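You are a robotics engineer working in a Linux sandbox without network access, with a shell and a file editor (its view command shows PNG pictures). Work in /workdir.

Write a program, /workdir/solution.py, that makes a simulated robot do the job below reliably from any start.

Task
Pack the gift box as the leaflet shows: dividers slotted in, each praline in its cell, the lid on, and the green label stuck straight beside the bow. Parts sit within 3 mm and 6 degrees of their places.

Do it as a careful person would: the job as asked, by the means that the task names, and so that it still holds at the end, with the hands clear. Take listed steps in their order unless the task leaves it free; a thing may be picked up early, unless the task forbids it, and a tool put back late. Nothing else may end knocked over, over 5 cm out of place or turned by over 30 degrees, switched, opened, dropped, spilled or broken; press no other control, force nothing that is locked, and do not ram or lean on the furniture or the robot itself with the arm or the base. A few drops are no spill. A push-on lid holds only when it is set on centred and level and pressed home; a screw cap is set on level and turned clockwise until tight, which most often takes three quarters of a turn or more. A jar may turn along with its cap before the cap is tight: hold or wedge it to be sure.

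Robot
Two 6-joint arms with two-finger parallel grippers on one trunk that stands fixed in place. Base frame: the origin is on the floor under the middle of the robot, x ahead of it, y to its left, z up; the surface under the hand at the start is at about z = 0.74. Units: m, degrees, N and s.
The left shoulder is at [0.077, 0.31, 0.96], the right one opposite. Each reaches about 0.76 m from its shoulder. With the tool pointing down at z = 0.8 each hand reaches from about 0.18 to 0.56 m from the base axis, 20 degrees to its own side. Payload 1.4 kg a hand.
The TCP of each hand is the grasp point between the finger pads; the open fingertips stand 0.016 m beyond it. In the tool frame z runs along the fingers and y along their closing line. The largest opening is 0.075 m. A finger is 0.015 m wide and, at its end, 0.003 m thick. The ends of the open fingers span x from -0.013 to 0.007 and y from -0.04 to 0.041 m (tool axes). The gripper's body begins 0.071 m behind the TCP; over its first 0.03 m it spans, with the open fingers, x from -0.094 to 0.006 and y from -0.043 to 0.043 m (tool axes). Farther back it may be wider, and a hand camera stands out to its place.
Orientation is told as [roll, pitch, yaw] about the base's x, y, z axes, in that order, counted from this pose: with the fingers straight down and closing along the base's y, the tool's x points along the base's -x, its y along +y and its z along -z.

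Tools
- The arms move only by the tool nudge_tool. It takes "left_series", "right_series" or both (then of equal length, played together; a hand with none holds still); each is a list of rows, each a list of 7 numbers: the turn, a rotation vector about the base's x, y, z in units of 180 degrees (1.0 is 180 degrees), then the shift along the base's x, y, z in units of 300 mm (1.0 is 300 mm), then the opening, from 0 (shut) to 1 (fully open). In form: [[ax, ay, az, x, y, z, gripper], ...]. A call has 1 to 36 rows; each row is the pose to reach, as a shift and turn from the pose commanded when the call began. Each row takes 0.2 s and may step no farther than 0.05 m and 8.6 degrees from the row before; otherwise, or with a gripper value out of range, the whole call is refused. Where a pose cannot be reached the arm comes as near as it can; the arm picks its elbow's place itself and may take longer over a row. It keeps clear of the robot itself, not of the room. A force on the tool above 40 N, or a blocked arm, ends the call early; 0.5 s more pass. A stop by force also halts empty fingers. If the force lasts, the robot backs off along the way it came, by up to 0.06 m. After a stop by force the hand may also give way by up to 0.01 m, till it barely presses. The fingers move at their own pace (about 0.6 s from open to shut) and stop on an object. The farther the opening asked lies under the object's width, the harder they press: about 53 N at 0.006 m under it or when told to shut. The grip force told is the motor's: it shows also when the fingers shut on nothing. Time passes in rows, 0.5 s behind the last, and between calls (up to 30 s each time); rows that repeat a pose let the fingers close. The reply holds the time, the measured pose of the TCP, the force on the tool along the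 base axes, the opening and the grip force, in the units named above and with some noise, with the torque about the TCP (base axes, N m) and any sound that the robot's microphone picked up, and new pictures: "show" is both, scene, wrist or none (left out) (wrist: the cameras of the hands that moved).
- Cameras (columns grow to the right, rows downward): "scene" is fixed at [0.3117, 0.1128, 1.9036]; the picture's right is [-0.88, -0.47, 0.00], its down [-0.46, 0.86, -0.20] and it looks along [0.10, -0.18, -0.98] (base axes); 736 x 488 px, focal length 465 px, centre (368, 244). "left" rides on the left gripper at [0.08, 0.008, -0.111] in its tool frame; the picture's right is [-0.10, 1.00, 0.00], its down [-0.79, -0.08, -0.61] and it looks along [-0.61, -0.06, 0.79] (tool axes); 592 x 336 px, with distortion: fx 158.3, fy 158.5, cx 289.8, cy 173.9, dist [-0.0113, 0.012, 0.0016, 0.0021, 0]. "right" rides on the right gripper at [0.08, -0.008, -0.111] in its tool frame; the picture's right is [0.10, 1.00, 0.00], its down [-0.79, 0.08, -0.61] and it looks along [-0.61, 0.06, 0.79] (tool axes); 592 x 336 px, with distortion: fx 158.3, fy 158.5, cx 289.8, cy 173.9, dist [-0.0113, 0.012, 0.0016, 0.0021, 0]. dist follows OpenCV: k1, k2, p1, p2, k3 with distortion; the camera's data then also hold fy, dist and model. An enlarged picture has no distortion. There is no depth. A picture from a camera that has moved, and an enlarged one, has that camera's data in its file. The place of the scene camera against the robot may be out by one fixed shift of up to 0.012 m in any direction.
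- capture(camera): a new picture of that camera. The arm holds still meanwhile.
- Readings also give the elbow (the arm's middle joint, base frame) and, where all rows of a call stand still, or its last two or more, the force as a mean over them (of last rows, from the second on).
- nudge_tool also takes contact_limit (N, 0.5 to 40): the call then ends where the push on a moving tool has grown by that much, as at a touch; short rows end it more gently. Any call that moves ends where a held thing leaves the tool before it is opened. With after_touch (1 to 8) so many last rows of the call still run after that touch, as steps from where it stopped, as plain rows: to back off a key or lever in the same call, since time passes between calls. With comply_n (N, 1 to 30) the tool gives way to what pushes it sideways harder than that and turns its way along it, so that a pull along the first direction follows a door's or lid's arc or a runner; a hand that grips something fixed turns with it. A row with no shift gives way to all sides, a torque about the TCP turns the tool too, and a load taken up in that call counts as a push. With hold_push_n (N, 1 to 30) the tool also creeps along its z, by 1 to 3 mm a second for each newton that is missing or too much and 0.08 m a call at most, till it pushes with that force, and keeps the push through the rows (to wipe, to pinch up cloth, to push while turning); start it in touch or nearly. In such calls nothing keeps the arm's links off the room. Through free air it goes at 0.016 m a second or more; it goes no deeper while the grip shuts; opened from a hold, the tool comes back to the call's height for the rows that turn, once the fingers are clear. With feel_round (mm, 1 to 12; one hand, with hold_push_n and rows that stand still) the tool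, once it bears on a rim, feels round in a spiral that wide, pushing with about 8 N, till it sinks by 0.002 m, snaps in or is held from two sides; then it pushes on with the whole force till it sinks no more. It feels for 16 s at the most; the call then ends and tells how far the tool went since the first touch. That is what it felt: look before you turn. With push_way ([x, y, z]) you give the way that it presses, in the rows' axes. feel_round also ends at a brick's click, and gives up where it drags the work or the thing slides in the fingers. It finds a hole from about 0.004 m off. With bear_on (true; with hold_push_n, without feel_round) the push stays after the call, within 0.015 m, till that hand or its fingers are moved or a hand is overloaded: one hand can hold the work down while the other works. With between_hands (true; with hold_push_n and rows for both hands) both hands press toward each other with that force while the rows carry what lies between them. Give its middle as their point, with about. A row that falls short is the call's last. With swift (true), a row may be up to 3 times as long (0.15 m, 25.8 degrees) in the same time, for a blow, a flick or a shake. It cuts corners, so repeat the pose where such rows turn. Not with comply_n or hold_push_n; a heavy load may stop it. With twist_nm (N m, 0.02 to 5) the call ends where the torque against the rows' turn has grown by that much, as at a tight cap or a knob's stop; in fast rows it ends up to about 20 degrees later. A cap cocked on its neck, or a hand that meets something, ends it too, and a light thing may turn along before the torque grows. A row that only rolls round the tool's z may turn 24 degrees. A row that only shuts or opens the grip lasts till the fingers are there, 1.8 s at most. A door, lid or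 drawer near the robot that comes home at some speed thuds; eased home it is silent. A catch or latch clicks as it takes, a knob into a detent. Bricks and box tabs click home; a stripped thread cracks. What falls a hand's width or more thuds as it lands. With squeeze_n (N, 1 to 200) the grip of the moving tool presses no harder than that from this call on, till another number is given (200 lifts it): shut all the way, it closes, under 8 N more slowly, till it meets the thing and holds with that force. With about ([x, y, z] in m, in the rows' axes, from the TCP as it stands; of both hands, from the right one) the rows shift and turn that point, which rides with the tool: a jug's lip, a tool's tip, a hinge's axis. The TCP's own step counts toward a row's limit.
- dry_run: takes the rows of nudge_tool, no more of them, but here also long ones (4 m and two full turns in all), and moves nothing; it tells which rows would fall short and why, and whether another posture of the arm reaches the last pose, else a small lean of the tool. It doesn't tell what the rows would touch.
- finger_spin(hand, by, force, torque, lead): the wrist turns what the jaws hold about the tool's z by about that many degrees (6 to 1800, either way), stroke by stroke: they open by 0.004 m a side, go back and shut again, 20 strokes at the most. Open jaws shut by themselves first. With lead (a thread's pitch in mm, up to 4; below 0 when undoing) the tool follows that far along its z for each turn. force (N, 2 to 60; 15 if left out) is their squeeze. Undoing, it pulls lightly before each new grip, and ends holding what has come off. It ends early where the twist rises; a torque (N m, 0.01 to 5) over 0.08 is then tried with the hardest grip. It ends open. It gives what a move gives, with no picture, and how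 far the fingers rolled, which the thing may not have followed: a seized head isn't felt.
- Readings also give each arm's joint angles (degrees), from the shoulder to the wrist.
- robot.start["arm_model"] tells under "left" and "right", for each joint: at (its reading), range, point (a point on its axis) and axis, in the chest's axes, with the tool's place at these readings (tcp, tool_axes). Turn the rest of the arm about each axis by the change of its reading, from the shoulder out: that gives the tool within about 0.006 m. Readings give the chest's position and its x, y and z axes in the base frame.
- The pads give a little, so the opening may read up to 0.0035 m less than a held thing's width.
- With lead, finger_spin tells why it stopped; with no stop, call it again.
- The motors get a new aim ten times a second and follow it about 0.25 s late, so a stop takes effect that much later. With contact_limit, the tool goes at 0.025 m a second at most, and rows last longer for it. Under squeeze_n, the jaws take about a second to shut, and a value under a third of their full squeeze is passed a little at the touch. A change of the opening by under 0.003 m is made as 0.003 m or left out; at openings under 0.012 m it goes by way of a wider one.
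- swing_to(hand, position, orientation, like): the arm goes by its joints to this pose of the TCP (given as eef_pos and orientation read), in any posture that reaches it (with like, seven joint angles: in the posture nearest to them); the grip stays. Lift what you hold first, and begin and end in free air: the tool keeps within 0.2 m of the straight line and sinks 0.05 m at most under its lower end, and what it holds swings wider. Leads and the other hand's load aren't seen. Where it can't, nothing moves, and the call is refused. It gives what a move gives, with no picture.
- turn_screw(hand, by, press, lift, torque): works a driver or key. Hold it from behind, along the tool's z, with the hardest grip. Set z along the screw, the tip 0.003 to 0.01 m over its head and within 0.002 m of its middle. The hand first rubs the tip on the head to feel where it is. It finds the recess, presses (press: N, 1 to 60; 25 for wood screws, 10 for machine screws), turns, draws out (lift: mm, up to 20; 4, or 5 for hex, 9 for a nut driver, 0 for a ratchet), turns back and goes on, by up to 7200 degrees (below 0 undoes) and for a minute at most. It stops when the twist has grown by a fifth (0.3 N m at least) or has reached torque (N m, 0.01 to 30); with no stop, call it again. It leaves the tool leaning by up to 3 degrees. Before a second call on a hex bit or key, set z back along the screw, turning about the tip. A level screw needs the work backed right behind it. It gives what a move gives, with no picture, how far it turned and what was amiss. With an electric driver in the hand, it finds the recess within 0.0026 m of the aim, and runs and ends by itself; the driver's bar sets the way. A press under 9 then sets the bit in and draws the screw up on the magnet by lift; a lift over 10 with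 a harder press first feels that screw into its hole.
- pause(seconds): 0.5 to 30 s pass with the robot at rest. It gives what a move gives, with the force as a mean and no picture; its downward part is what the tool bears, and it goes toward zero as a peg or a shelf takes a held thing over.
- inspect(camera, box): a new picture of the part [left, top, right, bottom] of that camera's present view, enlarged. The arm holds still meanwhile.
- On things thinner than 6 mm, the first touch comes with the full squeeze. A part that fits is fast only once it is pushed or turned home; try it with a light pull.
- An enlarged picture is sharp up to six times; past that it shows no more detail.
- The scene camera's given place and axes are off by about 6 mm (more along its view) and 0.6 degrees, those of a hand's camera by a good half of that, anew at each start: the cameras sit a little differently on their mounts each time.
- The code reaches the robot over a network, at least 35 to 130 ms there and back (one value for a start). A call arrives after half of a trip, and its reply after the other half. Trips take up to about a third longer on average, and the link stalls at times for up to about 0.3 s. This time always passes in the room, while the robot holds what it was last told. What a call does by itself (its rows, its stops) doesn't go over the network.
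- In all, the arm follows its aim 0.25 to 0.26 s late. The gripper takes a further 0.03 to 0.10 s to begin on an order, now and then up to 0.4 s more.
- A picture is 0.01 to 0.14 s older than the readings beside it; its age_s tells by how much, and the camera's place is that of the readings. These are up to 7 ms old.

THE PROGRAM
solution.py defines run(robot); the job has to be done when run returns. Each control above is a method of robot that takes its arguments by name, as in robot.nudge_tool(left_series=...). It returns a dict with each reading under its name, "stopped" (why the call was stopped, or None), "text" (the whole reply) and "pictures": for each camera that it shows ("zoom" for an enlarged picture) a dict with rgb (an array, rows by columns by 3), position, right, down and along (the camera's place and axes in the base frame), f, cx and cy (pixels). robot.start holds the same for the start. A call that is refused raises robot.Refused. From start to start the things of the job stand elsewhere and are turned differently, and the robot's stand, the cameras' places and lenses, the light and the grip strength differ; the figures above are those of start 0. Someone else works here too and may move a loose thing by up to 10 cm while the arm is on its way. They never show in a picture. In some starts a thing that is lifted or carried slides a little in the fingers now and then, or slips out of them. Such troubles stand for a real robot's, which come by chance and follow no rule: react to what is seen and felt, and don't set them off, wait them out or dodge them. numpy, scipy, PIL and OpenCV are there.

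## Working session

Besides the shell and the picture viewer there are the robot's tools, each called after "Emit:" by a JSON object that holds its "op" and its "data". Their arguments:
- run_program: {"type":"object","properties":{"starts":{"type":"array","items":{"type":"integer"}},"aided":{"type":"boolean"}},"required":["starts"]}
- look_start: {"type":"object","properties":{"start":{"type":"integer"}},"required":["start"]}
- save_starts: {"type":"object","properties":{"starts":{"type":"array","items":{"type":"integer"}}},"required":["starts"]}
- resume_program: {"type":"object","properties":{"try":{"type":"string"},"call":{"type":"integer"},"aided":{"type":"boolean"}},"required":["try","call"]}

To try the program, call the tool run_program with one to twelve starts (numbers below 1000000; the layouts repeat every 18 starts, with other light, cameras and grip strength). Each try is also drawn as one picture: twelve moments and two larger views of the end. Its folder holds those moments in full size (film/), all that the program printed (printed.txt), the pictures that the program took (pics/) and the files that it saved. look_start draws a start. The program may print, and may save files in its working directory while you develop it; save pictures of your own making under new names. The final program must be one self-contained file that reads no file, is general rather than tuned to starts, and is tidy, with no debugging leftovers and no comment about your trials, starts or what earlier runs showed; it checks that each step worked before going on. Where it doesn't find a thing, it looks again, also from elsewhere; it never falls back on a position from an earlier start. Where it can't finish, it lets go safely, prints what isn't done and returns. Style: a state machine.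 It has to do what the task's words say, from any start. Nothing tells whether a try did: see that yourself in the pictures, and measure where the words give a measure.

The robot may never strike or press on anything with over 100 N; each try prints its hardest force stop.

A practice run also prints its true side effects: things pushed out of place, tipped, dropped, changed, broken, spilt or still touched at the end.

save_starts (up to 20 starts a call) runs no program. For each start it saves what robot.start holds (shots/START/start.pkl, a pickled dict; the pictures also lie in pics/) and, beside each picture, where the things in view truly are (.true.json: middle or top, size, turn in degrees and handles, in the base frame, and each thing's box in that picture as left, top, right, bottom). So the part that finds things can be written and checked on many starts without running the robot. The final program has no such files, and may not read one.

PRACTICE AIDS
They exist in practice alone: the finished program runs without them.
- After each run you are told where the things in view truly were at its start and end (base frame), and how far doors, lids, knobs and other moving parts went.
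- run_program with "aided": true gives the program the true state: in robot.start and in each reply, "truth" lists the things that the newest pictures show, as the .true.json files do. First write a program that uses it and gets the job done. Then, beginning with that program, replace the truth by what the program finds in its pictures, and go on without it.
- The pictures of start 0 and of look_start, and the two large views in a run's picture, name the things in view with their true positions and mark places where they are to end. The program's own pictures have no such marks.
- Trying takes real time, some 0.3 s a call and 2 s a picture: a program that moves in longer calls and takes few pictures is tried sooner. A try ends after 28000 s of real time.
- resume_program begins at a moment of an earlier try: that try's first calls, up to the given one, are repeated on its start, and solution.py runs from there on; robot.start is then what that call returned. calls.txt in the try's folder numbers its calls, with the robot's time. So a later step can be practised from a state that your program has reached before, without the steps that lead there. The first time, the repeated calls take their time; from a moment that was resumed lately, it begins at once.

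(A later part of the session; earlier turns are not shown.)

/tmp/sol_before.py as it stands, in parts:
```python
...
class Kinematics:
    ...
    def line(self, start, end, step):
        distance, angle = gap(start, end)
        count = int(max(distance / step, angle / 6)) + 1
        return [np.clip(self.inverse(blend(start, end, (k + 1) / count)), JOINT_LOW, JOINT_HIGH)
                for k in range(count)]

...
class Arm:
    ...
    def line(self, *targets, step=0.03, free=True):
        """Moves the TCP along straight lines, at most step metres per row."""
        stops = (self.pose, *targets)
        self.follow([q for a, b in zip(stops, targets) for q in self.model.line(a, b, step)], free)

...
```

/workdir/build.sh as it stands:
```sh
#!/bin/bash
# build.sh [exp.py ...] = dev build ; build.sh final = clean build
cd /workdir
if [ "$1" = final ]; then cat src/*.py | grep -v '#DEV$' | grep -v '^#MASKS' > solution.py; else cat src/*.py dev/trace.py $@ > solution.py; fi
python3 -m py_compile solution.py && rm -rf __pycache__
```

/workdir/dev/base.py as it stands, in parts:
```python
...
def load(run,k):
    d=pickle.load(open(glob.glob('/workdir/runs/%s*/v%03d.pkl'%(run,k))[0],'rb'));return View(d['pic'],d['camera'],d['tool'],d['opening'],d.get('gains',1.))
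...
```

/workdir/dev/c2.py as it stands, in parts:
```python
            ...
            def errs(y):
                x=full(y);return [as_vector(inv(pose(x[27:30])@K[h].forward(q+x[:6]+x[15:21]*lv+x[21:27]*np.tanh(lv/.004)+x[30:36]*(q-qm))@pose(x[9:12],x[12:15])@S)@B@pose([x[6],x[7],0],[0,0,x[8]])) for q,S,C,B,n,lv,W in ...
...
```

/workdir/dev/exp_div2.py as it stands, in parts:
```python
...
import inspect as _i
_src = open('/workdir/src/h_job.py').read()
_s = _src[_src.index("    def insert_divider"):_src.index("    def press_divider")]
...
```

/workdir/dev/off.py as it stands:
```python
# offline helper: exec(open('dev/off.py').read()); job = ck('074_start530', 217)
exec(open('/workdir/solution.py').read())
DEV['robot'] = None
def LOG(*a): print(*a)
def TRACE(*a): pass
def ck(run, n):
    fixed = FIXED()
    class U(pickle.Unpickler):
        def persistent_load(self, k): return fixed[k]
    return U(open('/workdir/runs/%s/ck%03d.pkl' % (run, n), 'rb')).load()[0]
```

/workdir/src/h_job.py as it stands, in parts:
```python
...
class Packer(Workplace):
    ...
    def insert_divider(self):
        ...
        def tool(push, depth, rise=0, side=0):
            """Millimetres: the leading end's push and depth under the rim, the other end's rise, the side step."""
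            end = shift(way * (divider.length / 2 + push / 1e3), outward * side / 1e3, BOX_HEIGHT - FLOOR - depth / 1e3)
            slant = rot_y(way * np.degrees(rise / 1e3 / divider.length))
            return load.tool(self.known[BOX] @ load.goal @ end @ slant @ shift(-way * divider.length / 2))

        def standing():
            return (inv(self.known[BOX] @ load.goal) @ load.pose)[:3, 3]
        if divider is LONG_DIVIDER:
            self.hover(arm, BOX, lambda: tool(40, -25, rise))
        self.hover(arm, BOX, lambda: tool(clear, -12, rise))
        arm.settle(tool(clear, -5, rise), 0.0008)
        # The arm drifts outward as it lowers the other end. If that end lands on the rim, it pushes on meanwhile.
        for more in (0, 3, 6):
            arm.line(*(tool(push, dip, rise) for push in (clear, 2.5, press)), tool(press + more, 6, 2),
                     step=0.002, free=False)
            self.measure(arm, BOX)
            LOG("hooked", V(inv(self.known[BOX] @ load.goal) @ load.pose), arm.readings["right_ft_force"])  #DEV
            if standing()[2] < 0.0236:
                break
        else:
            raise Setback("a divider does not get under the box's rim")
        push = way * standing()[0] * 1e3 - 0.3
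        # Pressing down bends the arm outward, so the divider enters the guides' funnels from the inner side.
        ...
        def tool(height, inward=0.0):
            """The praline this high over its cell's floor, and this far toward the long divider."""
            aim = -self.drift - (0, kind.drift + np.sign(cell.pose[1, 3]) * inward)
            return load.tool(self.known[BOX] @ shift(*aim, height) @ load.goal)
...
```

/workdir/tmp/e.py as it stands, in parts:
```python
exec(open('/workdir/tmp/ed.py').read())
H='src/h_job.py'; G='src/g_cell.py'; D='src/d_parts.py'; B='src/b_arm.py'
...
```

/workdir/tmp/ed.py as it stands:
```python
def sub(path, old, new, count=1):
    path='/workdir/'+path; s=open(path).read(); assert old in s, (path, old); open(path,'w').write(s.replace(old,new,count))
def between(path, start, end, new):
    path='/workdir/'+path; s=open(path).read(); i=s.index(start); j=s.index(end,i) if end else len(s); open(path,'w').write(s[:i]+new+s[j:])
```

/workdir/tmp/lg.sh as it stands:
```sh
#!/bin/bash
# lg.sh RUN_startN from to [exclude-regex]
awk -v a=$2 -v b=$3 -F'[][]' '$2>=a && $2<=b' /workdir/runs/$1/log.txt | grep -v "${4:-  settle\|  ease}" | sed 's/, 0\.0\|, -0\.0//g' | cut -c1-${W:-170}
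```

Emit:
{"op": "resume_program", "data": {"try": "074_start530", "call": 207}}

```text
start 530: the program ran to its end; ended at 487 s after 33 calls; force stops 0; side effects: none; picture: runs/078_start530/film.png
truly, at the start (base frame, m): praline box middle [0.39, -0.141, 0.756], turned 58.0 degrees; long divider middle [0.587, -0.408, 0.752], turned -60.0 degrees; short divider middle [0.464, -0.364, 0.752], turned 30.0 degrees; short divider middle [0.49, -0.407, 0.752], turned 30.0 degrees; short divider middle [0.515, -0.45, 0.752], turned 30.0 degrees; short divider middle [0.54, -0.493, 0.752], turned 30.0 degrees; short divider middle [0.566, -0.536, 0.752], turned 30.0 degrees; dark dome praline middle [0.488, 0.151, 0.756], turned -90.0 degrees; dark dome praline middle [0.478, 0.096, 0.756], turned -87.0 degrees; white nut praline middle [0.666, 0.287, 0.749], turned 34.0 degrees; white nut praline middle [0.72, 0.213, 0.749], turned 92.0 degrees; square milk praline middle [0.466, 0.283, 0.755], turned -40.0 degrees; square milk praline middle [0.41, 0.111, 0.75], turned -170.0 degrees; pink fluted praline middle [0.577, 0.156, 0.756], turned 22.0 degrees; pink fluted praline middle [0.545, 0.094, 0.756], turned -90.0 degrees; green pistachio praline middle [0.692, 0.114, 0.75], turned 154.0 degrees
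truly, at the end (base frame, m): praline box middle [0.363, -0.165, 0.756], turned -31.0 degrees; long divider middle [0.363, -0.165, 0.753], turned -31.0 degrees; short divider middle [0.43, -0.206, 0.753], turned 59.0 degrees; short divider middle [0.396, -0.186, 0.753], turned 59.0 degrees; short divider middle [0.363, -0.166, 0.753], turned 59.0 degrees; short divider middle [0.329, -0.145, 0.753], turned 59.0 degrees; short divider middle [0.296, -0.125, 0.752], turned 59.0 degrees; dark dome praline middle [0.488, 0.151, 0.756], turned -90.0 degrees; dark dome praline middle [0.478, 0.096, 0.756], turned -87.0 degrees; white nut praline middle [0.666, 0.287, 0.749], turned 34.0 degrees; white nut praline middle [0.72, 0.213, 0.749], turned 92.0 degrees; square milk praline middle [0.466, 0.283, 0.755], turned -40.0 degrees; square milk praline middle [0.41, 0.111, 0.75], turned -170.0 degrees; pink fluted praline middle [0.577, 0.156, 0.756], turned 22.0 degrees; pink fluted praline middle [0.545, 0.094, 0.756], turned -90.0 degrees; green pistachio praline middle [0.692, 0.114, 0.75], turned 154.0 degrees
Not done: pack a dark dome praline (2 times), pack a white nut praline (2 times), pack a square milk praline (2 times), pack a pink fluted praline (2 times), pack a green pistachio praline (2 times), pack a red dome praline (2 times), put the lid on, stick the label on
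```

```bash
cd /workdir; tmp/lg.sh 078_start530 0 999 "settle\|STATE" | head -24; echo /workdir/runs/074_start530/ck224.pkl > dev/resume.txt
```

```text
[210] measure box 0.65 [361.3, -161.2, 740.8, 0.6, -0.3, 148.2]
[214] measure box 0.63 [360.8, -162.6, 740.3, 0.6, 0.2, 148.2]
[214] hooked [4.6, -1.3, 26.2, -0.5, -3.1, 0.1] [1.6, 0.4, 0.2]
[216] measure box 0.65 [360.7, -162.2, 740.5, 0.6, 0.3, 148.4]
[216] hooked [2.2, -2.8, 25.8, -0.3, -3.1, -0.1] [0.3, 1.9]
[218] measure box 0.65 [360.2, -162.9, 740.7, 0.8, 148.9]
[218] hooked [-2.1, -2.9, 24.0, -0.9, -2.4, -0.4] [-1.3, 1.2]
[218] SETBACK a divider does not get under the box's rim
[225] shown 0.84 0.85 [-0.3, 0.1, 0.3, 0.3, 0.3] [3.7, -2.6, 0.4, -1.8]
[228] measure box 0.63 [360.3, -162.6, 740.3, 0.3, -0.4, 149.0]
[232] measure box 0.62 [359.8, -163.1, 740.9, 0.8, 148.8]
[232] hooked [-1.1, 0.2, 19.8, -0.4, -2.5, 0.3] [0.2, -0.4, -0.9]
[235] entered [-0.5, 19.0, 0.1, -0.1] -1.0 -1.0
[236] swept [-1.4, 0.8, 6.6, 0.3, 0.2] [-0.7, 0.5, -0.9]
[237] height [-1.3, 2.0, 2.5, 0.2, 0.2] [-0.1, -0.4, 0.3]
[238] height [-0.7, 1.5, 1.5, 0.2, -0.2] [-1.8, -1.3, 6.8]
[239] opened 0.0011 0.0083
```

Emit:
{"op": "resume_program", "data": {"try": "074_start530", "call": 224}}

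```text
start 530: the program ran to its end; ended at 490 s after 18 calls; force stops 0; side effects: none; picture: runs/079_start530/film.png
truly, at the start (base frame, m): praline box middle [0.39, -0.141, 0.756], turned 58.0 degrees; long divider middle [0.587, -0.408, 0.752], turned -60.0 degrees; short divider middle [0.464, -0.364, 0.752], turned 30.0 degrees; short divider middle [0.49, -0.407, 0.752], turned 30.0 degrees; short divider middle [0.515, -0.45, 0.752], turned 30.0 degrees; short divider middle [0.54, -0.493, 0.752], turned 30.0 degrees; short divider middle [0.566, -0.536, 0.752], turned 30.0 degrees; dark dome praline middle [0.488, 0.151, 0.756], turned -90.0 degrees; dark dome praline middle [0.478, 0.096, 0.756], turned -87.0 degrees; white nut praline middle [0.666, 0.287, 0.749], turned 34.0 degrees; white nut praline middle [0.72, 0.213, 0.749], turned 92.0 degrees; square milk praline middle [0.466, 0.283, 0.755], turned -40.0 degrees; square milk praline middle [0.41, 0.111, 0.75], turned -170.0 degrees; pink fluted praline middle [0.577, 0.156, 0.756], turned 22.0 degrees; pink fluted praline middle [0.545, 0.094, 0.756], turned -90.0 degrees; green pistachio praline middle [0.692, 0.114, 0.75], turned 154.0 degrees
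truly, at the end (base frame, m): praline box middle [0.363, -0.157, 0.756], turned -39.0 degrees; long divider middle [0.363, -0.157, 0.753], turned -39.0 degrees; short divider middle [0.424, -0.206, 0.753], turned 51.0 degrees; short divider middle [0.393, -0.182, 0.753], turned 51.0 degrees; short divider middle [0.363, -0.158, 0.753], turned 52.0 degrees; short divider middle [0.332, -0.133, 0.753], turned 51.0 degrees; short divider middle [0.302, -0.108, 0.752], turned 51.0 degrees; dark dome praline middle [0.488, 0.151, 0.756], turned -90.0 degrees; dark dome praline middle [0.478, 0.096, 0.756], turned -87.0 degrees; white nut praline middle [0.666, 0.287, 0.749], turned 34.0 degrees; white nut praline middle [0.72, 0.213, 0.749], turned 92.0 degrees; square milk praline middle [0.466, 0.283, 0.755], turned -40.0 degrees; square milk praline middle [0.41, 0.111, 0.75], turned -170.0 degrees; pink fluted praline middle [0.577, 0.156, 0.756], turned 22.0 degrees; pink fluted praline middle [0.545, 0.094, 0.756], turned -90.0 degrees; green pistachio praline middle [0.692, 0.114, 0.75], turned 154.0 degrees
Not done: pack a dark dome praline (2 times), pack a white nut praline (2 times), pack a square milk praline (2 times), pack a pink fluted praline (2 times), pack a green pistachio praline (2 times), pack a red dome praline (2 times), put the lid on, stick the label on
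```

```bash
cd /workdir; tmp/lg.sh 079_start530 0 999 "settle\|STATE" | head -24
```

```text
[227] measure box 0.68 [360.6, -155.3, 740.7, 0.7, -0.2, 141.9]
[227] recognise box 0.99 0.66 [360.5, -155.0, 740.5, 0.4, -0.2, 141.7]
[229] measure box 0.62 [360.8, -155.4, 740.7, 0.2, -0.4, 141.6]
[233] measure box 0.63 [360.3, -155.1, 740.6, 0.5, -0.1, 141.0]
[233] hooked [-1.5, -0.9, 21.8, -0.3, -2.0, 0.7] [0.6, -2.0]
[237] entered [-2.3, 0.5, 19.1, 0.1, 0.4, -0.2] -1.0 -1.0
[238] swept [-2.0, 0.9, 7.7, 0.1, 0.1] [-1.1, -0.4, -0.4]
[239] height [-1.0, 0.2, 3.6, 0.1] [1.2, 1.7, 0.2]
[240] height [-0.8, 0.9, 2.3, 0.1, -0.2, 0.1] [-2.8, -2.4, 9.1]
[241] opened 0.0011 0.0083
```

```bash
cd /workdir; cat > tmp/e1.py <<'EOF'
exec(open('tmp/ed.py').read())
sub('src/h_job.py','''            arm.line(*(tool(push, dip, rise) for push in (clear, 2.5, press)), tool(press + more, 6, 2),
''','''            arm.line(*(tool(push, dip, rise) for push in (clear, 2.5, press + more / 2)), tool(press + more, 6, 2),
''')
sub('src/h_job.py','If that end lands on the rim, it pushes on meanwhile.','If that end lands on the rim, it pushes further.')
EOF
python tmp/e1.py; rm -f dev/resume.txt; ./build.sh
cat > tmp/end.py <<'EOF'
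import sys, glob, pickle, re, numpy as np
def report(name, t):
    box = [x for x in t if x['name'] == 'praline box'][0]; divs = [x for x in t if 'divider' in x['name']]
    c = np.mean([x['centre'][:2] for x in divs + [box]], 0); sh = np.array([x['centre'][:2] for x in divs if 'short' in x['name']])
    ps = [x for x in t if x['name'].endswith('praline')]
    u = np.linalg.svd(sh - sh.mean(0))[2][0]; a0 = np.degrees(np.arctan2(u[1], u[0])); a1 = np.mean([(x['yaw'] + 90 * ('short' in x['name']) - a0 + 90) % 180 - 90 for x in divs + [box]])
    a = np.radians(a0 + a1); u = np.array([np.cos(a), np.sin(a)]); u *= np.sign(u[0]); v = np.array([-u[1], u[0]])
    order = ['dark', 'white', 'square', 'pink', 'green', 'red']; errs = []; cells = set()
    for x in ps:
        k = order.index(x['name'].split()[0]); p = np.array(x['centre'][:2]) - c; p = np.array([p @ u, p @ v])
        s = -np.sign(p[1]); errs.append(1e3 * np.linalg.norm(p - s * np.array([(2.5 - k) * .039, -.0195]))); cells.add((k, s))
    sq = [abs((x['yaw'] - np.degrees(a) + 90) % 180 - 90) for x in ps if 'square' in x['name']]
    de = max(1e3 * np.linalg.norm(p - c - u * .039 * round((p - c) @ u / .039)) for p in sh)
    print(name, 'pralines %d cells %d worst %.1f' % (len(ps), len(cells), max(errs)), 'z', min(x['centre'][2] for x in ps), max(x['centre'][2] for x in ps), 'tilt', max(x.get('tilt', 0) for x in t), 'square %.0f' % max(sq), 'div %.1f z' % de, max(x['centre'][2] for x in divs))
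if __name__ == '__main__':
    for d in sorted(glob.glob('/workdir/runs/%s_*' % sys.argv[1])):
        f = open(d + '/truth.pkl', 'rb'); best = None
        while True:
            try: t = pickle.load(f)[1]
            except EOFError: break
            if sum('divider' in x['name'] for x in t) == 6 and any(x['name'] == 'praline box' for x in t) and any('lid' in x['name'] or 'praline' in x['name'][5:] for x in t) and sum(x['name'].endswith('praline') for x in t) >= 8: best = t
        report(d[-3:], best)
EOF
python tmp/end.py 074; for r in 074; do find runs/${r}* -name 't[0-9]*.jpg' -delete; find runs/${r}* -name 'v[0-9]*.pkl' -delete; rm -rf runs/${r}*/pics; done
```

```text
528 pralines 8 cells 8 worst 2.2 z 0.754 0.756 tilt 0 square 1 div 1.1 z 0.753
529 pralines 9 cells 9 worst 2.0 z 0.753 0.756 tilt 1 square 1 div 1.1 z 0.753
530 pralines 9 cells 9 worst 1.9 z 0.754 0.756 tilt 0 square 1 div 0.7 z 0.753
531 pralines 9 cells 9 worst 1.8 z 0.754 0.756 tilt 0 square 1 div 0.9 z 0.753
532 pralines 9 cells 9 worst 2.1 z 0.753 0.756 tilt 0 square 0 div 1.1 z 0.753
533 pralines 9 cells 9 worst 1.8 z 0.754 0.756 tilt 0 square 0 div 1.1 z 0.753
534 pralines 9 cells 9 worst 1.9 z 0.753 0.756 tilt 0 square 1 div 1.2 z 0.753
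535 pralines 9 cells 9 worst 2.2 z 0.753 0.756 tilt 0 square 1 div 1.0 z 0.753
536 pralines 9 cells 9 worst 1.7 z 0.753 0.756 tilt 3 square 0 div 0.9 z 0.753
537 pralines 9 cells 9 worst 2.3 z 0.754 0.756 tilt 0 square 0 div 1.0 z 0.753
538 pralines 9 cells 9 worst 1.7 z 0.754 0.756 tilt 1 square 0 div 0.8 z 0.753
597 pralines 9 cells 9 worst 2.5 z 0.754 0.756 tilt 0 square 0 div 0.8 z 0.753
```

Emit:
{"op": "run_program", "data": {"starts": [539,540,541,542,544,545,546,547,548,549,550,615], "aided": true}}

```text
start 539: the program ran to its end; ended at 1614 s after 793 calls; force stops 0; side effects: none; picture: runs/080_start539/film.png
truly, at the start (base frame, m): praline box middle [0.411, -0.224, 0.756], turned 152.0 degrees; long divider middle [0.529, -0.532, 0.752], turned -107.0 degrees; short divider middle [0.48, -0.411, 0.752], turned -17.0 degrees; short divider middle [0.465, -0.459, 0.752], turned -17.0 degrees; short divider middle [0.45, -0.507, 0.752], turned -17.0 degrees; short divider middle [0.435, -0.555, 0.752], turned -17.0 degrees; short divider middle [0.42, -0.602, 0.752], turned -17.0 degrees; dark dome praline middle [0.466, 0.017, 0.755], turned -38.0 degrees; dark dome praline middle [0.418, -0.038, 0.751], turned -14.0 degrees; white nut praline middle [0.618, 0.151, 0.754], turned -94.0 degrees; white nut praline middle [0.619, 0.106, 0.754], turned 177.0 degrees; square milk praline middle [0.445, 0.292, 0.75], turned -12.0 degrees; square milk praline middle [0.372, 0.13, 0.75], turned 76.0 degrees; pink fluted praline middle [0.554, 0.041, 0.756], turned -94.0 degrees; pink fluted praline middle [0.527, -0.027, 0.756], turned -74.0 degrees; green pistachio praline middle [0.611, 0.037, 0.755], turned -94.0 degrees
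truly, at the end (base frame, m): praline box middle [0.365, -0.157, 0.756], turned 149.0 degrees; long divider middle [0.365, -0.157, 0.753], turned 150.0 degrees; short divider middle [0.433, -0.196, 0.753], turned 60.0 degrees; short divider middle [0.399, -0.177, 0.753], turned 60.0 degrees; short divider middle [0.365, -0.157, 0.753], turned 59.0 degrees; short divider middle [0.331, -0.137, 0.753], turned 60.0 degrees; short divider middle [0.298, -0.117, 0.752], turned 60.0 degrees; dark dome praline middle [0.291, -0.092, 0.755], turned -67.0 degrees; dark dome praline middle [0.438, -0.223, 0.756], turned 2.0 degrees; white nut praline middle [0.324, -0.109, 0.754], turned -153.0 degrees; white nut praline middle [0.406, -0.203, 0.754], turned 126.0 degrees; square milk praline middle [0.359, -0.132, 0.755], turned -31.0 degrees; square milk praline middle [0.373, -0.184, 0.755], turned -30.0 degrees; pink fluted praline middle [0.392, -0.151, 0.756], turned -108.0 degrees; pink fluted praline middle [0.338, -0.164, 0.755], turned -44.0 degrees; green pistachio praline middle [0.306, -0.144, 0.755], turned -151.0 degrees
The gift box is packed.

start 540: the program ran to its end; ended at 1499 s after 735 calls; force stops 0; side effects: none; picture: runs/080_start540/film.png
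truly, at the start (base frame, m): praline box middle [0.352, -0.109, 0.756], turned -53.0 degrees; long divider middle [0.544, -0.491, 0.752], turned -93.0 degrees; short divider middle [0.467, -0.386, 0.752], turned -3.0 degrees; short divider middle [0.464, -0.436, 0.752], turned -3.0 degrees; short divider middle [0.461, -0.486, 0.752], turned -3.0 degrees; short divider middle [0.458, -0.536, 0.752], turned -3.0 degrees; short divider middle [0.455, -0.586, 0.752], turned -3.0 degrees; dark dome praline middle [0.376, 0.103, 0.751], turned 37.0 degrees; dark dome praline middle [0.525, 0.045, 0.756], turned -93.0 degrees; white nut praline middle [0.628, 0.233, 0.754], turned 90.0 degrees; white nut praline middle [0.66, 0.162, 0.754], turned 39.0 degrees; square milk praline middle [0.435, 0.242, 0.75], turned 81.0 degrees; square milk praline middle [0.324, 0.145, 0.75], turned -130.0 degrees; pink fluted praline middle [0.582, 0.065, 0.756], turned 94.0 degrees; pink fluted praline middle [0.529, -0.089, 0.752], turned -64.0 degrees; green pistachio praline middle [0.642, 0.096, 0.755], turned -93.0 degrees
truly, at the end (base frame, m): praline box middle [0.371, -0.161, 0.756], turned -32.0 degrees; long divider middle [0.371, -0.161, 0.753], turned 148.0 degrees; short divider middle [0.437, -0.203, 0.753], turned 58.0 degrees; short divider middle [0.405, -0.182, 0.753], turned 58.0 degrees; short divider middle [0.371, -0.161, 0.753], turned 58.0 degrees; short divider middle [0.338, -0.14, 0.753], turned 58.0 degrees; short divider middle [0.305, -0.119, 0.752], turned 57.0 degrees; dark dome praline middle [0.442, -0.23, 0.756], turned 20.0 degrees; dark dome praline middle [0.299, -0.093, 0.755], turned -110.0 degrees; white nut praline middle [0.41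, -0.208, 0.754], turned 58.0 degrees; white nut praline middle [0.332, -0.114, 0.754], turned 7.0 degrees; square milk praline middle [0.365, -0.134, 0.755], turned -32.0 degrees; square milk praline middle [0.377, -0.188, 0.755], turned 148.0 degrees; pink fluted praline middle [0.399, -0.154, 0.756], turned 77.0 degrees; pink fluted praline middle [0.343, -0.168, 0.755], turned -35.0 degrees; green pistachio praline middle [0.31, -0.146, 0.755], turned -154.0 degrees
The gift box is packed.

start 541: the program ran to its end; ended at 254 s after 134 calls; force stops 0; side effects: none; picture: runs/080_start541/film.png
truly, at the start (base frame, m): praline box middle [0.471, -0.16, 0.756], turned -101.0 degrees; long divider middle [0.596, -0.452, 0.752], turned -70.0 degrees; short divider middle [0.484, -0.386, 0.752], turned 20.0 degrees; short divider middle [0.501, -0.433, 0.752], turned 20.0 degrees; short divider middle [0.517, -0.48, 0.752], turned 20.0 degrees; short divider middle [0.534, -0.527, 0.752], turned 20.0 degrees; short divider middle [0.551, -0.574, 0.752], turned 20.0 degrees; dark dome praline middle [0.472, 0.08, 0.756], turned -135.0 degrees; dark dome praline middle [0.29, -0.074, 0.751], turned 72.0 degrees; white nut praline middle [0.61, 0.2, 0.754], turned -92.0 degrees; white nut praline middle [0.613, 0.155, 0.754], turned 115.0 degrees; square milk praline middle [0.326, 0.325, 0.75], turned -8.0 degrees; square milk praline middle [0.379, 0.106, 0.75], turned -80.0 degrees; pink fluted praline middle [0.549, 0.088, 0.756], turned -92.0 degrees; pink fluted praline middle [0.554, 0.017, 0.756], turned -124.0 degrees; green pistachio praline middle [0.606, 0.086, 0.755], turned -92.0 degrees
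truly, at the end (base frame, m): praline box middle [0.355, -0.206, 0.756], turned 159.0 degrees; long divider middle [0.596, -0.452, 0.752], turned -70.0 degrees; short divider middle [0.484, -0.386, 0.752], turned 20.0 degrees; short divider middle [0.501, -0.433, 0.752], turned 20.0 degrees; short divider middle [0.517, -0.48, 0.752], turned 20.0 degrees; short divider middle [0.534, -0.527, 0.752], turned 20.0 degrees; short divider middle [0.551, -0.574, 0.752], turned 20.0 degrees; dark dome praline middle [0.472, 0.08, 0.756], turned -135.0 degrees; dark dome praline middle [0.29, -0.074, 0.751], turned 72.0 degrees; white nut praline middle [0.61, 0.2, 0.754], turned -92.0 degrees; white nut praline middle [0.613, 0.155, 0.754], turned 115.0 degrees; square milk praline middle [0.326, 0.325, 0.75], turned -8.0 degrees; square milk praline middle [0.379, 0.106, 0.75], turned -80.0 degrees; pink fluted praline middle [0.549, 0.088, 0.756], turned -92.0 degrees; pink fluted praline middle [0.554, 0.017, 0.756], turned -124.0 degrees; green pistachio praline middle [0.606, 0.086, 0.755], turned -92.0 degrees
Giving up: the rack is not where it was
Not done: slot in a divider (6 times), pack a dark dome praline (2 times), pack a white nut praline (2 times), pack a square milk praline (2 times), pack a pink fluted praline (2 times), pack a green pistachio praline (2 times), pack a red dome praline (2 times), put the lid on, stick the label on

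start 542: the program ran to its end; ended at 1557 s after 774 calls; force stops 0; side effects: none; picture: runs/080_start542/film.png
truly, at the start (base frame, m): praline box middle [0.491, -0.157, 0.756], turned -99.0 degrees; long divider middle [0.539, -0.466, 0.752], turned -107.0 degrees; short divider middle [0.489, -0.346, 0.752], turned -17.0 degrees; short divider middle [0.474, -0.394, 0.752], turned -17.0 degrees; short divider middle [0.46, -0.441, 0.752], turned -17.0 degrees; short divider middle [0.445, -0.489, 0.752], turned -17.0 degrees; short divider middle [0.43, -0.537, 0.752], turned -17.0 degrees; dark dome praline middle [0.434, 0.109, 0.751], turned 94.0 degrees; dark dome praline middle [0.526, 0.072, 0.756], turned 143.0 degrees; white nut praline middle [0.721, 0.277, 0.749], turned 19.0 degrees; white nut praline middle [0.768, 0.198, 0.749], turned 100.0 degrees; square milk praline middle [0.635, 0.284, 0.75], turned 56.0 degrees; square milk praline middle [0.549, 0.162, 0.755], turned -99.0 degrees; pink fluted praline middle [0.577, 0.103, 0.756], turned -123.0 degrees; pink fluted praline middle [0.595, 0.044, 0.756], turned -90.0 degrees; green pistachio praline middle [0.652, 0.102, 0.755], turned -90.0 degrees
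truly, at the end (base frame, m): praline box middle [0.366, -0.157, 0.756], turned 150.0 degrees; long divider middle [0.367, -0.157, 0.753], turned 150.0 degrees; short divider middle [0.434, -0.197, 0.753], turned 60.0 degrees; short divider middle [0.4, -0.177, 0.753], turned 60.0 degrees; short divider middle [0.366, -0.158, 0.753], turned 60.0 degrees; short divider middle [0.332, -0.137, 0.752], turned 60.0 degrees; short divider middle [0.298, -0.118, 0.752], turned 60.0 degrees; dark dome praline middle [0.439, -0.222, 0.756], turned 78.0 degrees; dark dome praline middle [0.292, -0.091, 0.755], turned 127.0 degrees; white nut praline middle [0.407, -0.203, 0.754], turned -11.0 degrees; white nut praline middle [0.326, -0.111, 0.753], turned 13.0 degrees; square milk praline middle [0.359, -0.131, 0.755], turned -31.0 degrees; square milk praline middle [0.373, -0.185, 0.755], turned 149.0 degrees; pink fluted praline middle [0.337, -0.163, 0.755], turned -138.0 degrees; pink fluted praline middle [0.393, -0.149, 0.756], turned -107.0 degrees; green pistachio praline middle [0.306, -0.145, 0.755], turned -151.0 degrees
The gift box is packed.

start 544: the program ran to its end; ended at 1565 s after 755 calls; force stops 0; side effects: none; picture: runs/080_start544/film.png
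truly, at the start (base frame, m): praline box middle [0.536, -0.131, 0.756], turned 92.0 degrees; long divider middle [0.512, -0.485, 0.752], turned -114.0 degrees; short divider middle [0.477, -0.36, 0.752], turned -24.0 degrees; short divider middle [0.457, -0.406, 0.752], turned -24.0 degrees; short divider middle [0.436, -0.451, 0.752], turned -24.0 degrees; short divider middle [0.416, -0.497, 0.752], turned -24.0 degrees; short divider middle [0.396, -0.543, 0.752], turned -24.0 degrees; dark dome praline middle [0.415, 0.138, 0.751], turned 0.0 degrees; dark dome praline middle [0.433, -0.02, 0.751], turned -58.0 degrees; white nut praline middle [0.789, 0.172, 0.749], turned -41.0 degrees; white nut praline middle [0.66, 0.181, 0.754], turned 38.0 degrees; square milk praline middle [0.418, 0.275, 0.75], turned 101.0 degrees; square milk praline middle [0.52, 0.194, 0.755], turned -121.0 degrees; pink fluted praline middle [0.595, 0.102, 0.756], turned -90.0 degrees; pink fluted praline middle [0.595, 0.045, 0.756], turned -90.0 degrees; green pistachio praline middle [0.715, 0.138, 0.75], turned -19.0 degrees
truly, at the end (base frame, m): praline box middle [0.368, -0.161, 0.756], turned -31.0 degrees; long divider middle [0.368, -0.161, 0.753], turned -31.0 degrees; short divider middle [0.435, -0.201, 0.753], turned 59.0 degrees; short divider middle [0.401, -0.181, 0.753], turned 59.0 degrees; short divider middle [0.368, -0.161, 0.753], turned 59.0 degrees; short divider middle [0.334, -0.141, 0.752], turned 59.0 degrees; short divider middle [0.3, -0.12, 0.752], turned 60.0 degrees; dark dome praline middle [0.44, -0.227, 0.756], turned -18.0 degrees; dark dome praline middle [0.294, -0.095, 0.755], turned -45.0 degrees; white nut praline middle [0.327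, -0.115, 0.753], turned -101.0 degrees; white nut praline middle [0.408, -0.208, 0.754], turned 9.0 degrees; square milk praline middle [0.375, -0.187, 0.755], turned -30.0 degrees; square milk praline middle [0.36, -0.132, 0.755], turned 149.0 degrees; pink fluted praline middle [0.341, -0.169, 0.755], turned -105.0 degrees; pink fluted praline middle [0.394, -0.154, 0.756], turned -106.0 degrees; green pistachio praline middle [0.427, -0.172, 0.755], turned -93.0 degrees
The gift box is packed.

start 545: the program ran to its end; ended at 1433 s after 712 calls; force stops 0; side effects: none; picture: runs/080_start545/film.png
truly, at the start (base frame, m): praline box middle [0.384, -0.087, 0.756], turned -54.0 degrees; long divider middle [0.59, -0.403, 0.752], turned -97.0 degrees; short divider middle [0.52, -0.293, 0.752], turned -7.0 degrees; short divider middle [0.514, -0.343, 0.752], turned -7.0 degrees; short divider middle [0.507, -0.392, 0.752], turned -7.0 degrees; short divider middle [0.501, -0.442, 0.752], turned -7.0 degrees; short divider middle [0.495, -0.492, 0.752], turned -7.0 degrees; dark dome praline middle [0.441, 0.136, 0.755], turned -135.0 degrees; dark dome praline middle [0.448, 0.07, 0.756], turned 31.0 degrees; white nut praline middle [0.589, 0.252, 0.754], turned -92.0 degrees; white nut praline middle [0.696, 0.16, 0.749], turned -82.0 degrees; square milk praline middle [0.454, 0.277, 0.755], turned -34.0 degrees; square milk praline middle [0.473, 0.2, 0.755], turned -92.0 degrees; pink fluted praline middle [0.527, 0.14, 0.756], turned -92.0 degrees; pink fluted praline middle [0.533, 0.051, 0.754], turned -13.0 degrees; green pistachio praline middle [0.609, 0.177, 0.755], turned 99.0 degrees
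truly, at the end (base frame, m): praline box middle [0.35, -0.141, 0.756], turned -20.0 degrees; long divider middle [0.35, -0.141, 0.753], turned 159.0 degrees; short divider middle [0.424, -0.169, 0.753], turned 69.0 degrees; short divider middle [0.387, -0.155, 0.753], turned 70.0 degrees; short divider middle [0.35, -0.141, 0.753], turned 70.0 degrees; short divider middle [0.313, -0.128, 0.753], turned 70.0 degrees; short divider middle [0.277, -0.114, 0.752], turned 70.0 degrees; dark dome praline middle [0.434, -0.193, 0.756], turned -158.0 degrees; dark dome praline middle [0.265, -0.09, 0.755], turned 26.0 degrees; white nut praline middle [0.398, -0.179, 0.754], turned -128.0 degrees; white nut praline middle [0.302, -0.102, 0.753], turned -103.0 degrees; square milk praline middle [0.361, -0.167, 0.755], turned -21.0 degrees; square milk praline middle [0.338, -0.116, 0.755], turned 159.0 degrees; pink fluted praline middle [0.326, -0.153, 0.755], turned -115.0 degrees; pink fluted praline middle [0.375, -0.13, 0.756], turned -80.0 degrees; green pistachio praline middle [0.289, -0.14, 0.755], turned 39.0 degrees
The gift box is packed.

start 546: the program ran to its end; ended at 1453 s after 731 calls; force stops 0; side effects: none; picture: runs/080_start546/film.png
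truly, at the start (base frame, m): praline box middle [0.467, -0.151, 0.756], turned -87.0 degrees; long divider middle [0.557, -0.431, 0.752], turned -83.0 degrees; short divider middle [0.462, -0.342, 0.752], turned 7.0 degrees; short divider middle [0.468, -0.391, 0.752], turned 7.0 degrees; short divider middle [0.474, -0.441, 0.752], turned 7.0 degrees; short divider middle [0.481, -0.491, 0.752], turned 7.0 degrees; short divider middle [0.487, -0.54, 0.752], turned 7.0 degrees; dark dome praline middle [0.385, 0.026, 0.751], turned 27.0 degrees; dark dome praline middle [0.385, -0.047, 0.751], turned -76.0 degrees; white nut praline middle [0.641, 0.244, 0.752], turned -64.0 degrees; white nut praline middle [0.622, 0.176, 0.754], turned 150.0 degrees; square milk praline middle [0.311, 0.191, 0.75], turned -114.0 degrees; square milk praline middle [0.416, 0.15, 0.75], turned 179.0 degrees; pink fluted praline middle [0.548, 0.113, 0.756], turned -90.0 degrees; pink fluted praline middle [0.565, 0.039, 0.756], turned -68.0 degrees; green pistachio praline middle [0.641, 0.123, 0.753], turned 49.0 degrees
truly, at the end (base frame, m): praline box middle [0.371, -0.165, 0.756], turned 149.0 degrees; long divider middle [0.371, -0.165, 0.753], turned 149.0 degrees; short divider middle [0.438, -0.206, 0.753], turned 59.0 degrees; short divider middle [0.405, -0.186, 0.753], turned 59.0 degrees; short divider middle [0.371, -0.165, 0.753], turned 58.0 degrees; short divider middle [0.337, -0.144, 0.753], turned 59.0 degrees; short divider middle [0.304, -0.125, 0.752], turned 59.0 degrees; dark dome praline middle [0.442, -0.232, 0.756], turned 26.0 degrees; dark dome praline middle [0.297, -0.098, 0.755], turned -62.0 degrees; white nut praline middle [0.41,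 -0.211, 0.754], turned -92.0 degrees; white nut praline middle [0.332, -0.119, 0.754], turned 119.0 degrees; square milk praline middle [0.378, -0.19, 0.755], turned 149.0 degrees; square milk praline middle [0.363, -0.138, 0.755], turned 149.0 degrees; pink fluted praline middle [0.344, -0.172, 0.755], turned -106.0 degrees; pink fluted praline middle [0.396, -0.159, 0.756], turned -81.0 degrees; green pistachio praline middle [0.309, -0.153, 0.755], turned -31.0 degrees
The gift box is packed.

start 547: the program ran to its end; ended at 1599 s after 750 calls; force stops 0; side effects: none; picture: runs/080_start547/film.png
truly, at the start (base frame, m): praline box middle [0.402, -0.07, 0.756], turned -23.0 degrees; long divider middle [0.667, -0.334, 0.752], turned -93.0 degrees; short divider middle [0.588, -0.23, 0.752], turned -3.0 degrees; short divider middle [0.586, -0.28, 0.752], turned -3.0 degrees; short divider middle [0.584, -0.33, 0.752], turned -3.0 degrees; short divider middle [0.581, -0.38, 0.752], turned -3.0 degrees; short divider middle [0.579, -0.43, 0.752], turned -3.0 degrees; dark dome praline middle [0.403, 0.257, 0.751], turned -135.0 degrees; dark dome praline middle [0.305, 0.164, 0.751], turned -17.0 degrees; white nut praline middle [0.684, 0.273, 0.749], turned -1.0 degrees; white nut praline middle [0.63, 0.253, 0.754], turned -4.0 degrees; square milk praline middle [0.416, 0.42, 0.75], turned -163.0 degrees; square milk praline middle [0.497, 0.29, 0.755], turned 1.0 degrees; pink fluted praline middle [0.555, 0.193, 0.756], turned -89.0 degrees; pink fluted praline middle [0.556, 0.136, 0.756], turned -89.0 degrees; green pistachio praline middle [0.645, 0.197, 0.753], turned -46.0 degrees
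truly, at the end (base frame, m): praline box middle [0.351, -0.127, 0.756], turned -21.0 degrees; long divider middle [0.351, -0.127, 0.753], turned 160.0 degrees; short divider middle [0.424, -0.154, 0.753], turned 69.0 degrees; short divider middle [0.387, -0.141, 0.753], turned 69.0 degrees; short divider middle [0.35, -0.127, 0.753], turned 69.0 degrees; short divider middle [0.314, -0.113, 0.753], turned 70.0 degrees; short divider middle [0.278, -0.1, 0.752], turned 69.0 degrees; dark dome praline middle [0.265, -0.074, 0.755], turned -155.0 degrees; dark dome praline middle [0.434, -0.179, 0.756], turned -7.0 degrees; white nut praline middle [0.303, -0.088, 0.753], turned -32.0 degrees; white nut praline middle [0.399, -0.166, 0.754], turned -26.0 degrees; square milk praline middle [0.363, -0.151, 0.755], turned 160.0 degrees; square milk praline middle [0.339, -0.103, 0.755], turned -20.0 degrees; pink fluted praline middle [0.326, -0.139, 0.755], turned -110.0 degrees; pink fluted praline middle [0.377, -0.116, 0.756], turned -95.0 degrees; green pistachio praline middle [0.411, -0.129, 0.755], turned -81.0 degrees
The gift box is packed.

start 548: the program ran to its end; ended at 1522 s after 766 calls; force stops 0; side effects: none; picture: runs/080_start548/film.png
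truly, at the start (base frame, m): praline box middle [0.39, -0.141, 0.756], turned 58.0 degrees; long divider middle [0.587, -0.408, 0.752], turned -60.0 degrees; short divider middle [0.464, -0.364, 0.752], turned 30.0 degrees; short divider middle [0.49, -0.407, 0.752], turned 30.0 degrees; short divider middle [0.515, -0.45, 0.752], turned 30.0 degrees; short divider middle [0.54, -0.493, 0.752], turned 30.0 degrees; short divider middle [0.566, -0.536, 0.752], turned 30.0 degrees; dark dome praline middle [0.488, 0.151, 0.756], turned -90.0 degrees; dark dome praline middle [0.478, 0.096, 0.756], turned -87.0 degrees; white nut praline middle [0.666, 0.287, 0.749], turned 34.0 degrees; white nut praline middle [0.72, 0.213, 0.749], turned 92.0 degrees; square milk praline middle [0.466, 0.283, 0.755], turned -40.0 degrees; square milk praline middle [0.41, 0.111, 0.75], turned -170.0 degrees; pink fluted praline middle [0.577, 0.156, 0.756], turned 22.0 degrees; pink fluted praline middle [0.545, 0.094, 0.756], turned -90.0 degrees; green pistachio praline middle [0.692, 0.114, 0.75], turned 154.0 degrees
truly, at the end (base frame, m): praline box middle [0.366, -0.157, 0.756], turned -34.0 degrees; long divider middle [0.366, -0.157, 0.753], turned -34.0 degrees; short divider middle [0.431, -0.201, 0.753], turned 56.0 degrees; short divider middle [0.399, -0.179, 0.753], turned 56.0 degrees; short divider middle [0.366, -0.157, 0.753], turned 56.0 degrees; short divider middle [0.334, -0.135, 0.753], turned 56.0 degrees; short divider middle [0.301, -0.112, 0.752], turned 56.0 degrees; dark dome praline middle [0.434, -0.226, 0.756], turned -109.0 degrees; dark dome praline middle [0.297, -0.084, 0.755], turned -108.0 degrees; white nut praline middle [0.404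, -0.206, 0.754], turned -16.0 degrees; white nut praline middle [0.329, -0.107, 0.754], turned 57.0 degrees; square milk praline middle [0.371, -0.184, 0.755], turned -34.0 degrees; square milk praline middle [0.361, -0.13, 0.755], turned 146.0 degrees; pink fluted praline middle [0.393, -0.151, 0.756], turned -13.0 degrees; pink fluted praline middle [0.336, -0.161, 0.755], turned -108.0 degrees; green pistachio praline middle [0.425, -0.174, 0.755], turned 85.0 degrees
The gift box is packed.

start 549: the program ran to its end; ended at 621 s after 292 calls; force stops 0; side effects: none; picture: runs/080_start549/film.png
truly, at the start (base frame, m): praline box middle [0.469, -0.128, 0.756], turned -88.0 degrees; long divider middle [0.526, -0.449, 0.752], turned -100.0 degrees; short divider middle [0.461, -0.337, 0.752], turned -10.0 degrees; short divider middle [0.452, -0.386, 0.752], turned -10.0 degrees; short divider middle [0.444, -0.435, 0.752], turned -10.0 degrees; short divider middle [0.435, -0.484, 0.752], turned -10.0 degrees; short divider middle [0.427, -0.534, 0.752], turned -10.0 degrees; dark dome praline middle [0.397, 0.143, 0.756], turned -69.0 degrees; dark dome praline middle [0.402, 0.064, 0.756], turned 79.0 degrees; white nut praline middle [0.629, 0.145, 0.749], turned 20.0 degrees; white nut praline middle [0.64, 0.223, 0.749], turned 146.0 degrees; square milk praline middle [0.441, 0.232, 0.755], turned 40.0 degrees; square milk praline middle [0.417, 0.186, 0.755], turned -86.0 degrees; pink fluted praline middle [0.477, 0.133, 0.756], turned -86.0 degrees; pink fluted praline middle [0.513, 0.057, 0.756], turned -3.0 degrees; green pistachio praline middle [0.706, 0.194, 0.75], turned 143.0 degrees
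truly, at the end (base frame, m): praline box middle [0.37, -0.158, 0.756], turned 150.0 degrees; long divider middle [0.37, -0.167, 0.759], turned 149.0 degrees; short divider middle [0.459, -0.336, 0.752], turned -10.0 degrees; short divider middle [0.451, -0.386, 0.752], turned -10.0 degrees; short divider middle [0.333, -0.251, 0.748], turned 61.0 degrees; short divider middle [0.434, -0.484, 0.752], turned -10.0 degrees; short divider middle [0.425, -0.533, 0.752], turned -10.0 degrees; dark dome praline middle [0.397, 0.143, 0.756], turned -69.0 degrees; dark dome praline middle [0.402, 0.064, 0.756], turned 79.0 degrees; white nut praline middle [0.629, 0.145, 0.749], turned 20.0 degrees; white nut praline middle [0.64, 0.223, 0.749], turned 146.0 degrees; square milk praline middle [0.441, 0.232, 0.755], turned 40.0 degrees; square milk praline middle [0.417, 0.186, 0.755], turned -86.0 degrees; pink fluted praline middle [0.477, 0.133, 0.756], turned -86.0 degrees; pink fluted praline middle [0.513, 0.057, 0.756], turned -3.0 degrees; green pistachio praline middle [0.706, 0.194, 0.75], turned 143.0 degrees
Giving up: a divider stands 13 mm high
Not done: slot in a divider (5 times), pack a dark dome praline (2 times), pack a white nut praline (2 times), pack a square milk praline (2 times), pack a pink fluted praline (2 times), pack a green pistachio praline (2 times), pack a red dome praline (2 times), put the lid on, stick the label on

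start 550: the program ran to its end; ended at 1557 s after 762 calls; force stops 0; side effects: none; picture: runs/080_start550/film.png
truly, at the start (base frame, m): praline box middle [0.357, -0.073, 0.756], turned 38.0 degrees; long divider middle [0.538, -0.41, 0.752], turned -98.0 degrees; short divider middle [0.469, -0.299, 0.752], turned -8.0 degrees; short divider middle [0.462, -0.349, 0.752], turned -8.0 degrees; short divider middle [0.456, -0.398, 0.752], turned -8.0 degrees; short divider middle [0.449, -0.448, 0.752], turned -8.0 degrees; short divider middle [0.442, -0.497, 0.752], turned -8.0 degrees; dark dome praline middle [0.36, 0.11, 0.751], turned -29.0 degrees; dark dome praline middle [0.468, 0.091, 0.755], turned 167.0 degrees; white nut praline middle [0.684, 0.267, 0.749], turned -41.0 degrees; white nut praline middle [0.599, 0.24, 0.754], turned -10.0 degrees; square milk praline middle [0.396, 0.322, 0.75], turned 119.0 degrees; square milk praline middle [0.32, 0.232, 0.75], turned -22.0 degrees; pink fluted praline middle [0.554, 0.144, 0.756], turned -90.0 degrees; pink fluted praline middle [0.555, 0.087, 0.756], turned -90.0 degrees; green pistachio praline middle [0.609, 0.175, 0.755], turned 26.0 degrees
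truly, at the end (base frame, m): praline box middle [0.351, -0.138, 0.756], turned -20.0 degrees; long divider middle [0.351, -0.138, 0.753], turned 160.0 degrees; short divider middle [0.424, -0.165, 0.753], turned 70.0 degrees; short divider middle [0.388, -0.152, 0.753], turned 70.0 degrees; short divider middle [0.351, -0.138, 0.753], turned 70.0 degrees; short divider middle [0.314, -0.125, 0.753], turned 70.0 degrees; short divider middle [0.278, -0.111, 0.752], turned 70.0 degrees; dark dome praline middle [0.435, -0.189, 0.756], turned -32.0 degrees; dark dome praline middle [0.267, -0.085, 0.755], turned 149.0 degrees; white nut praline middle [0.303, -0.099, 0.753], turned -76.0 degrees; white nut praline middle [0.399, -0.177, 0.754], turned -30.0 degrees; square milk praline middle [0.339, -0.112, 0.755], turned -20.0 degrees; square milk praline middle [0.364, -0.163, 0.755], turned 160.0 degrees; pink fluted praline middle [0.326, -0.148, 0.755], turned -109.0 degrees; pink fluted praline middle [0.377, -0.127, 0.756], turned -95.0 degrees; green pistachio praline middle [0.289, -0.137, 0.755], turned -22.0 degrees
The gift box is packed.

start 615: the program ran to its end; ended at 1571 s after 775 calls; force stops 0; side effects: none; picture: runs/080_start615/film.png
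truly, at the start (base frame, m): praline box middle [0.392, -0.178, 0.756], turned -106.0 degrees; long divider middle [0.469, -0.505, 0.752], turned -114.0 degrees; short divider middle [0.433, -0.38, 0.752], turned -24.0 degrees; short divider middle [0.413, -0.425, 0.752], turned -24.0 degrees; short divider middle [0.393, -0.471, 0.752], turned -24.0 degrees; short divider middle [0.373, -0.517, 0.752], turned -24.0 degrees; short divider middle [0.352, -0.563, 0.752], turned -24.0 degrees; dark dome praline middle [0.488, 0.115, 0.756], turned 54.0 degrees; dark dome praline middle [0.478, 0.056, 0.756], turned -87.0 degrees; white nut praline middle [0.602, 0.215, 0.754], turned -90.0 degrees; white nut praline middle [0.665, 0.145, 0.749], turned -52.0 degrees; square milk praline middle [0.488, 0.216, 0.755], turned -90.0 degrees; square milk praline middle [0.488, 0.159, 0.755], turned -90.0 degrees; pink fluted praline middle [0.545, 0.102, 0.756], turned -90.0 degrees; pink fluted praline middle [0.57, 0.031, 0.756], turned -173.0 degrees; green pistachio praline middle [0.64, 0.085, 0.753], turned 68.0 degrees
truly, at the end (base frame, m): praline box middle [0.369, -0.155, 0.756], turned 149.0 degrees; long divider middle [0.369, -0.155, 0.753], turned 149.0 degrees; short divider middle [0.436, -0.196, 0.753], turned 59.0 degrees; short divider middle [0.403, -0.175, 0.753], turned 59.0 degrees; short divider middle [0.369, -0.154, 0.753], turned 59.0 degrees; short divider middle [0.336, -0.134, 0.753], turned 59.0 degrees; short divider middle [0.302, -0.114, 0.752], turned 59.0 degrees; dark dome praline middle [0.442, -0.221, 0.756], turned 37.0 degrees; dark dome praline middle [0.295, -0.088, 0.755], turned -98.0 degrees; white nut praline middle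 [0.408, -0.201, 0.754], turned -127.0 degrees; white nut praline middle [0.33, -0.108, 0.754], turned -85.0 degrees; square milk praline middle [0.362, -0.128, 0.755], turned 148.0 degrees; square milk praline middle [0.375, -0.182, 0.755], turned 149.0 degrees; pink fluted praline middle [0.342, -0.163, 0.755], turned -107.0 degrees; pink fluted praline middle [0.396, -0.146, 0.756], turned 168.0 degrees; green pistachio praline middle [0.308, -0.142, 0.755], turned 28.0 degrees
The gift box is packed.
```

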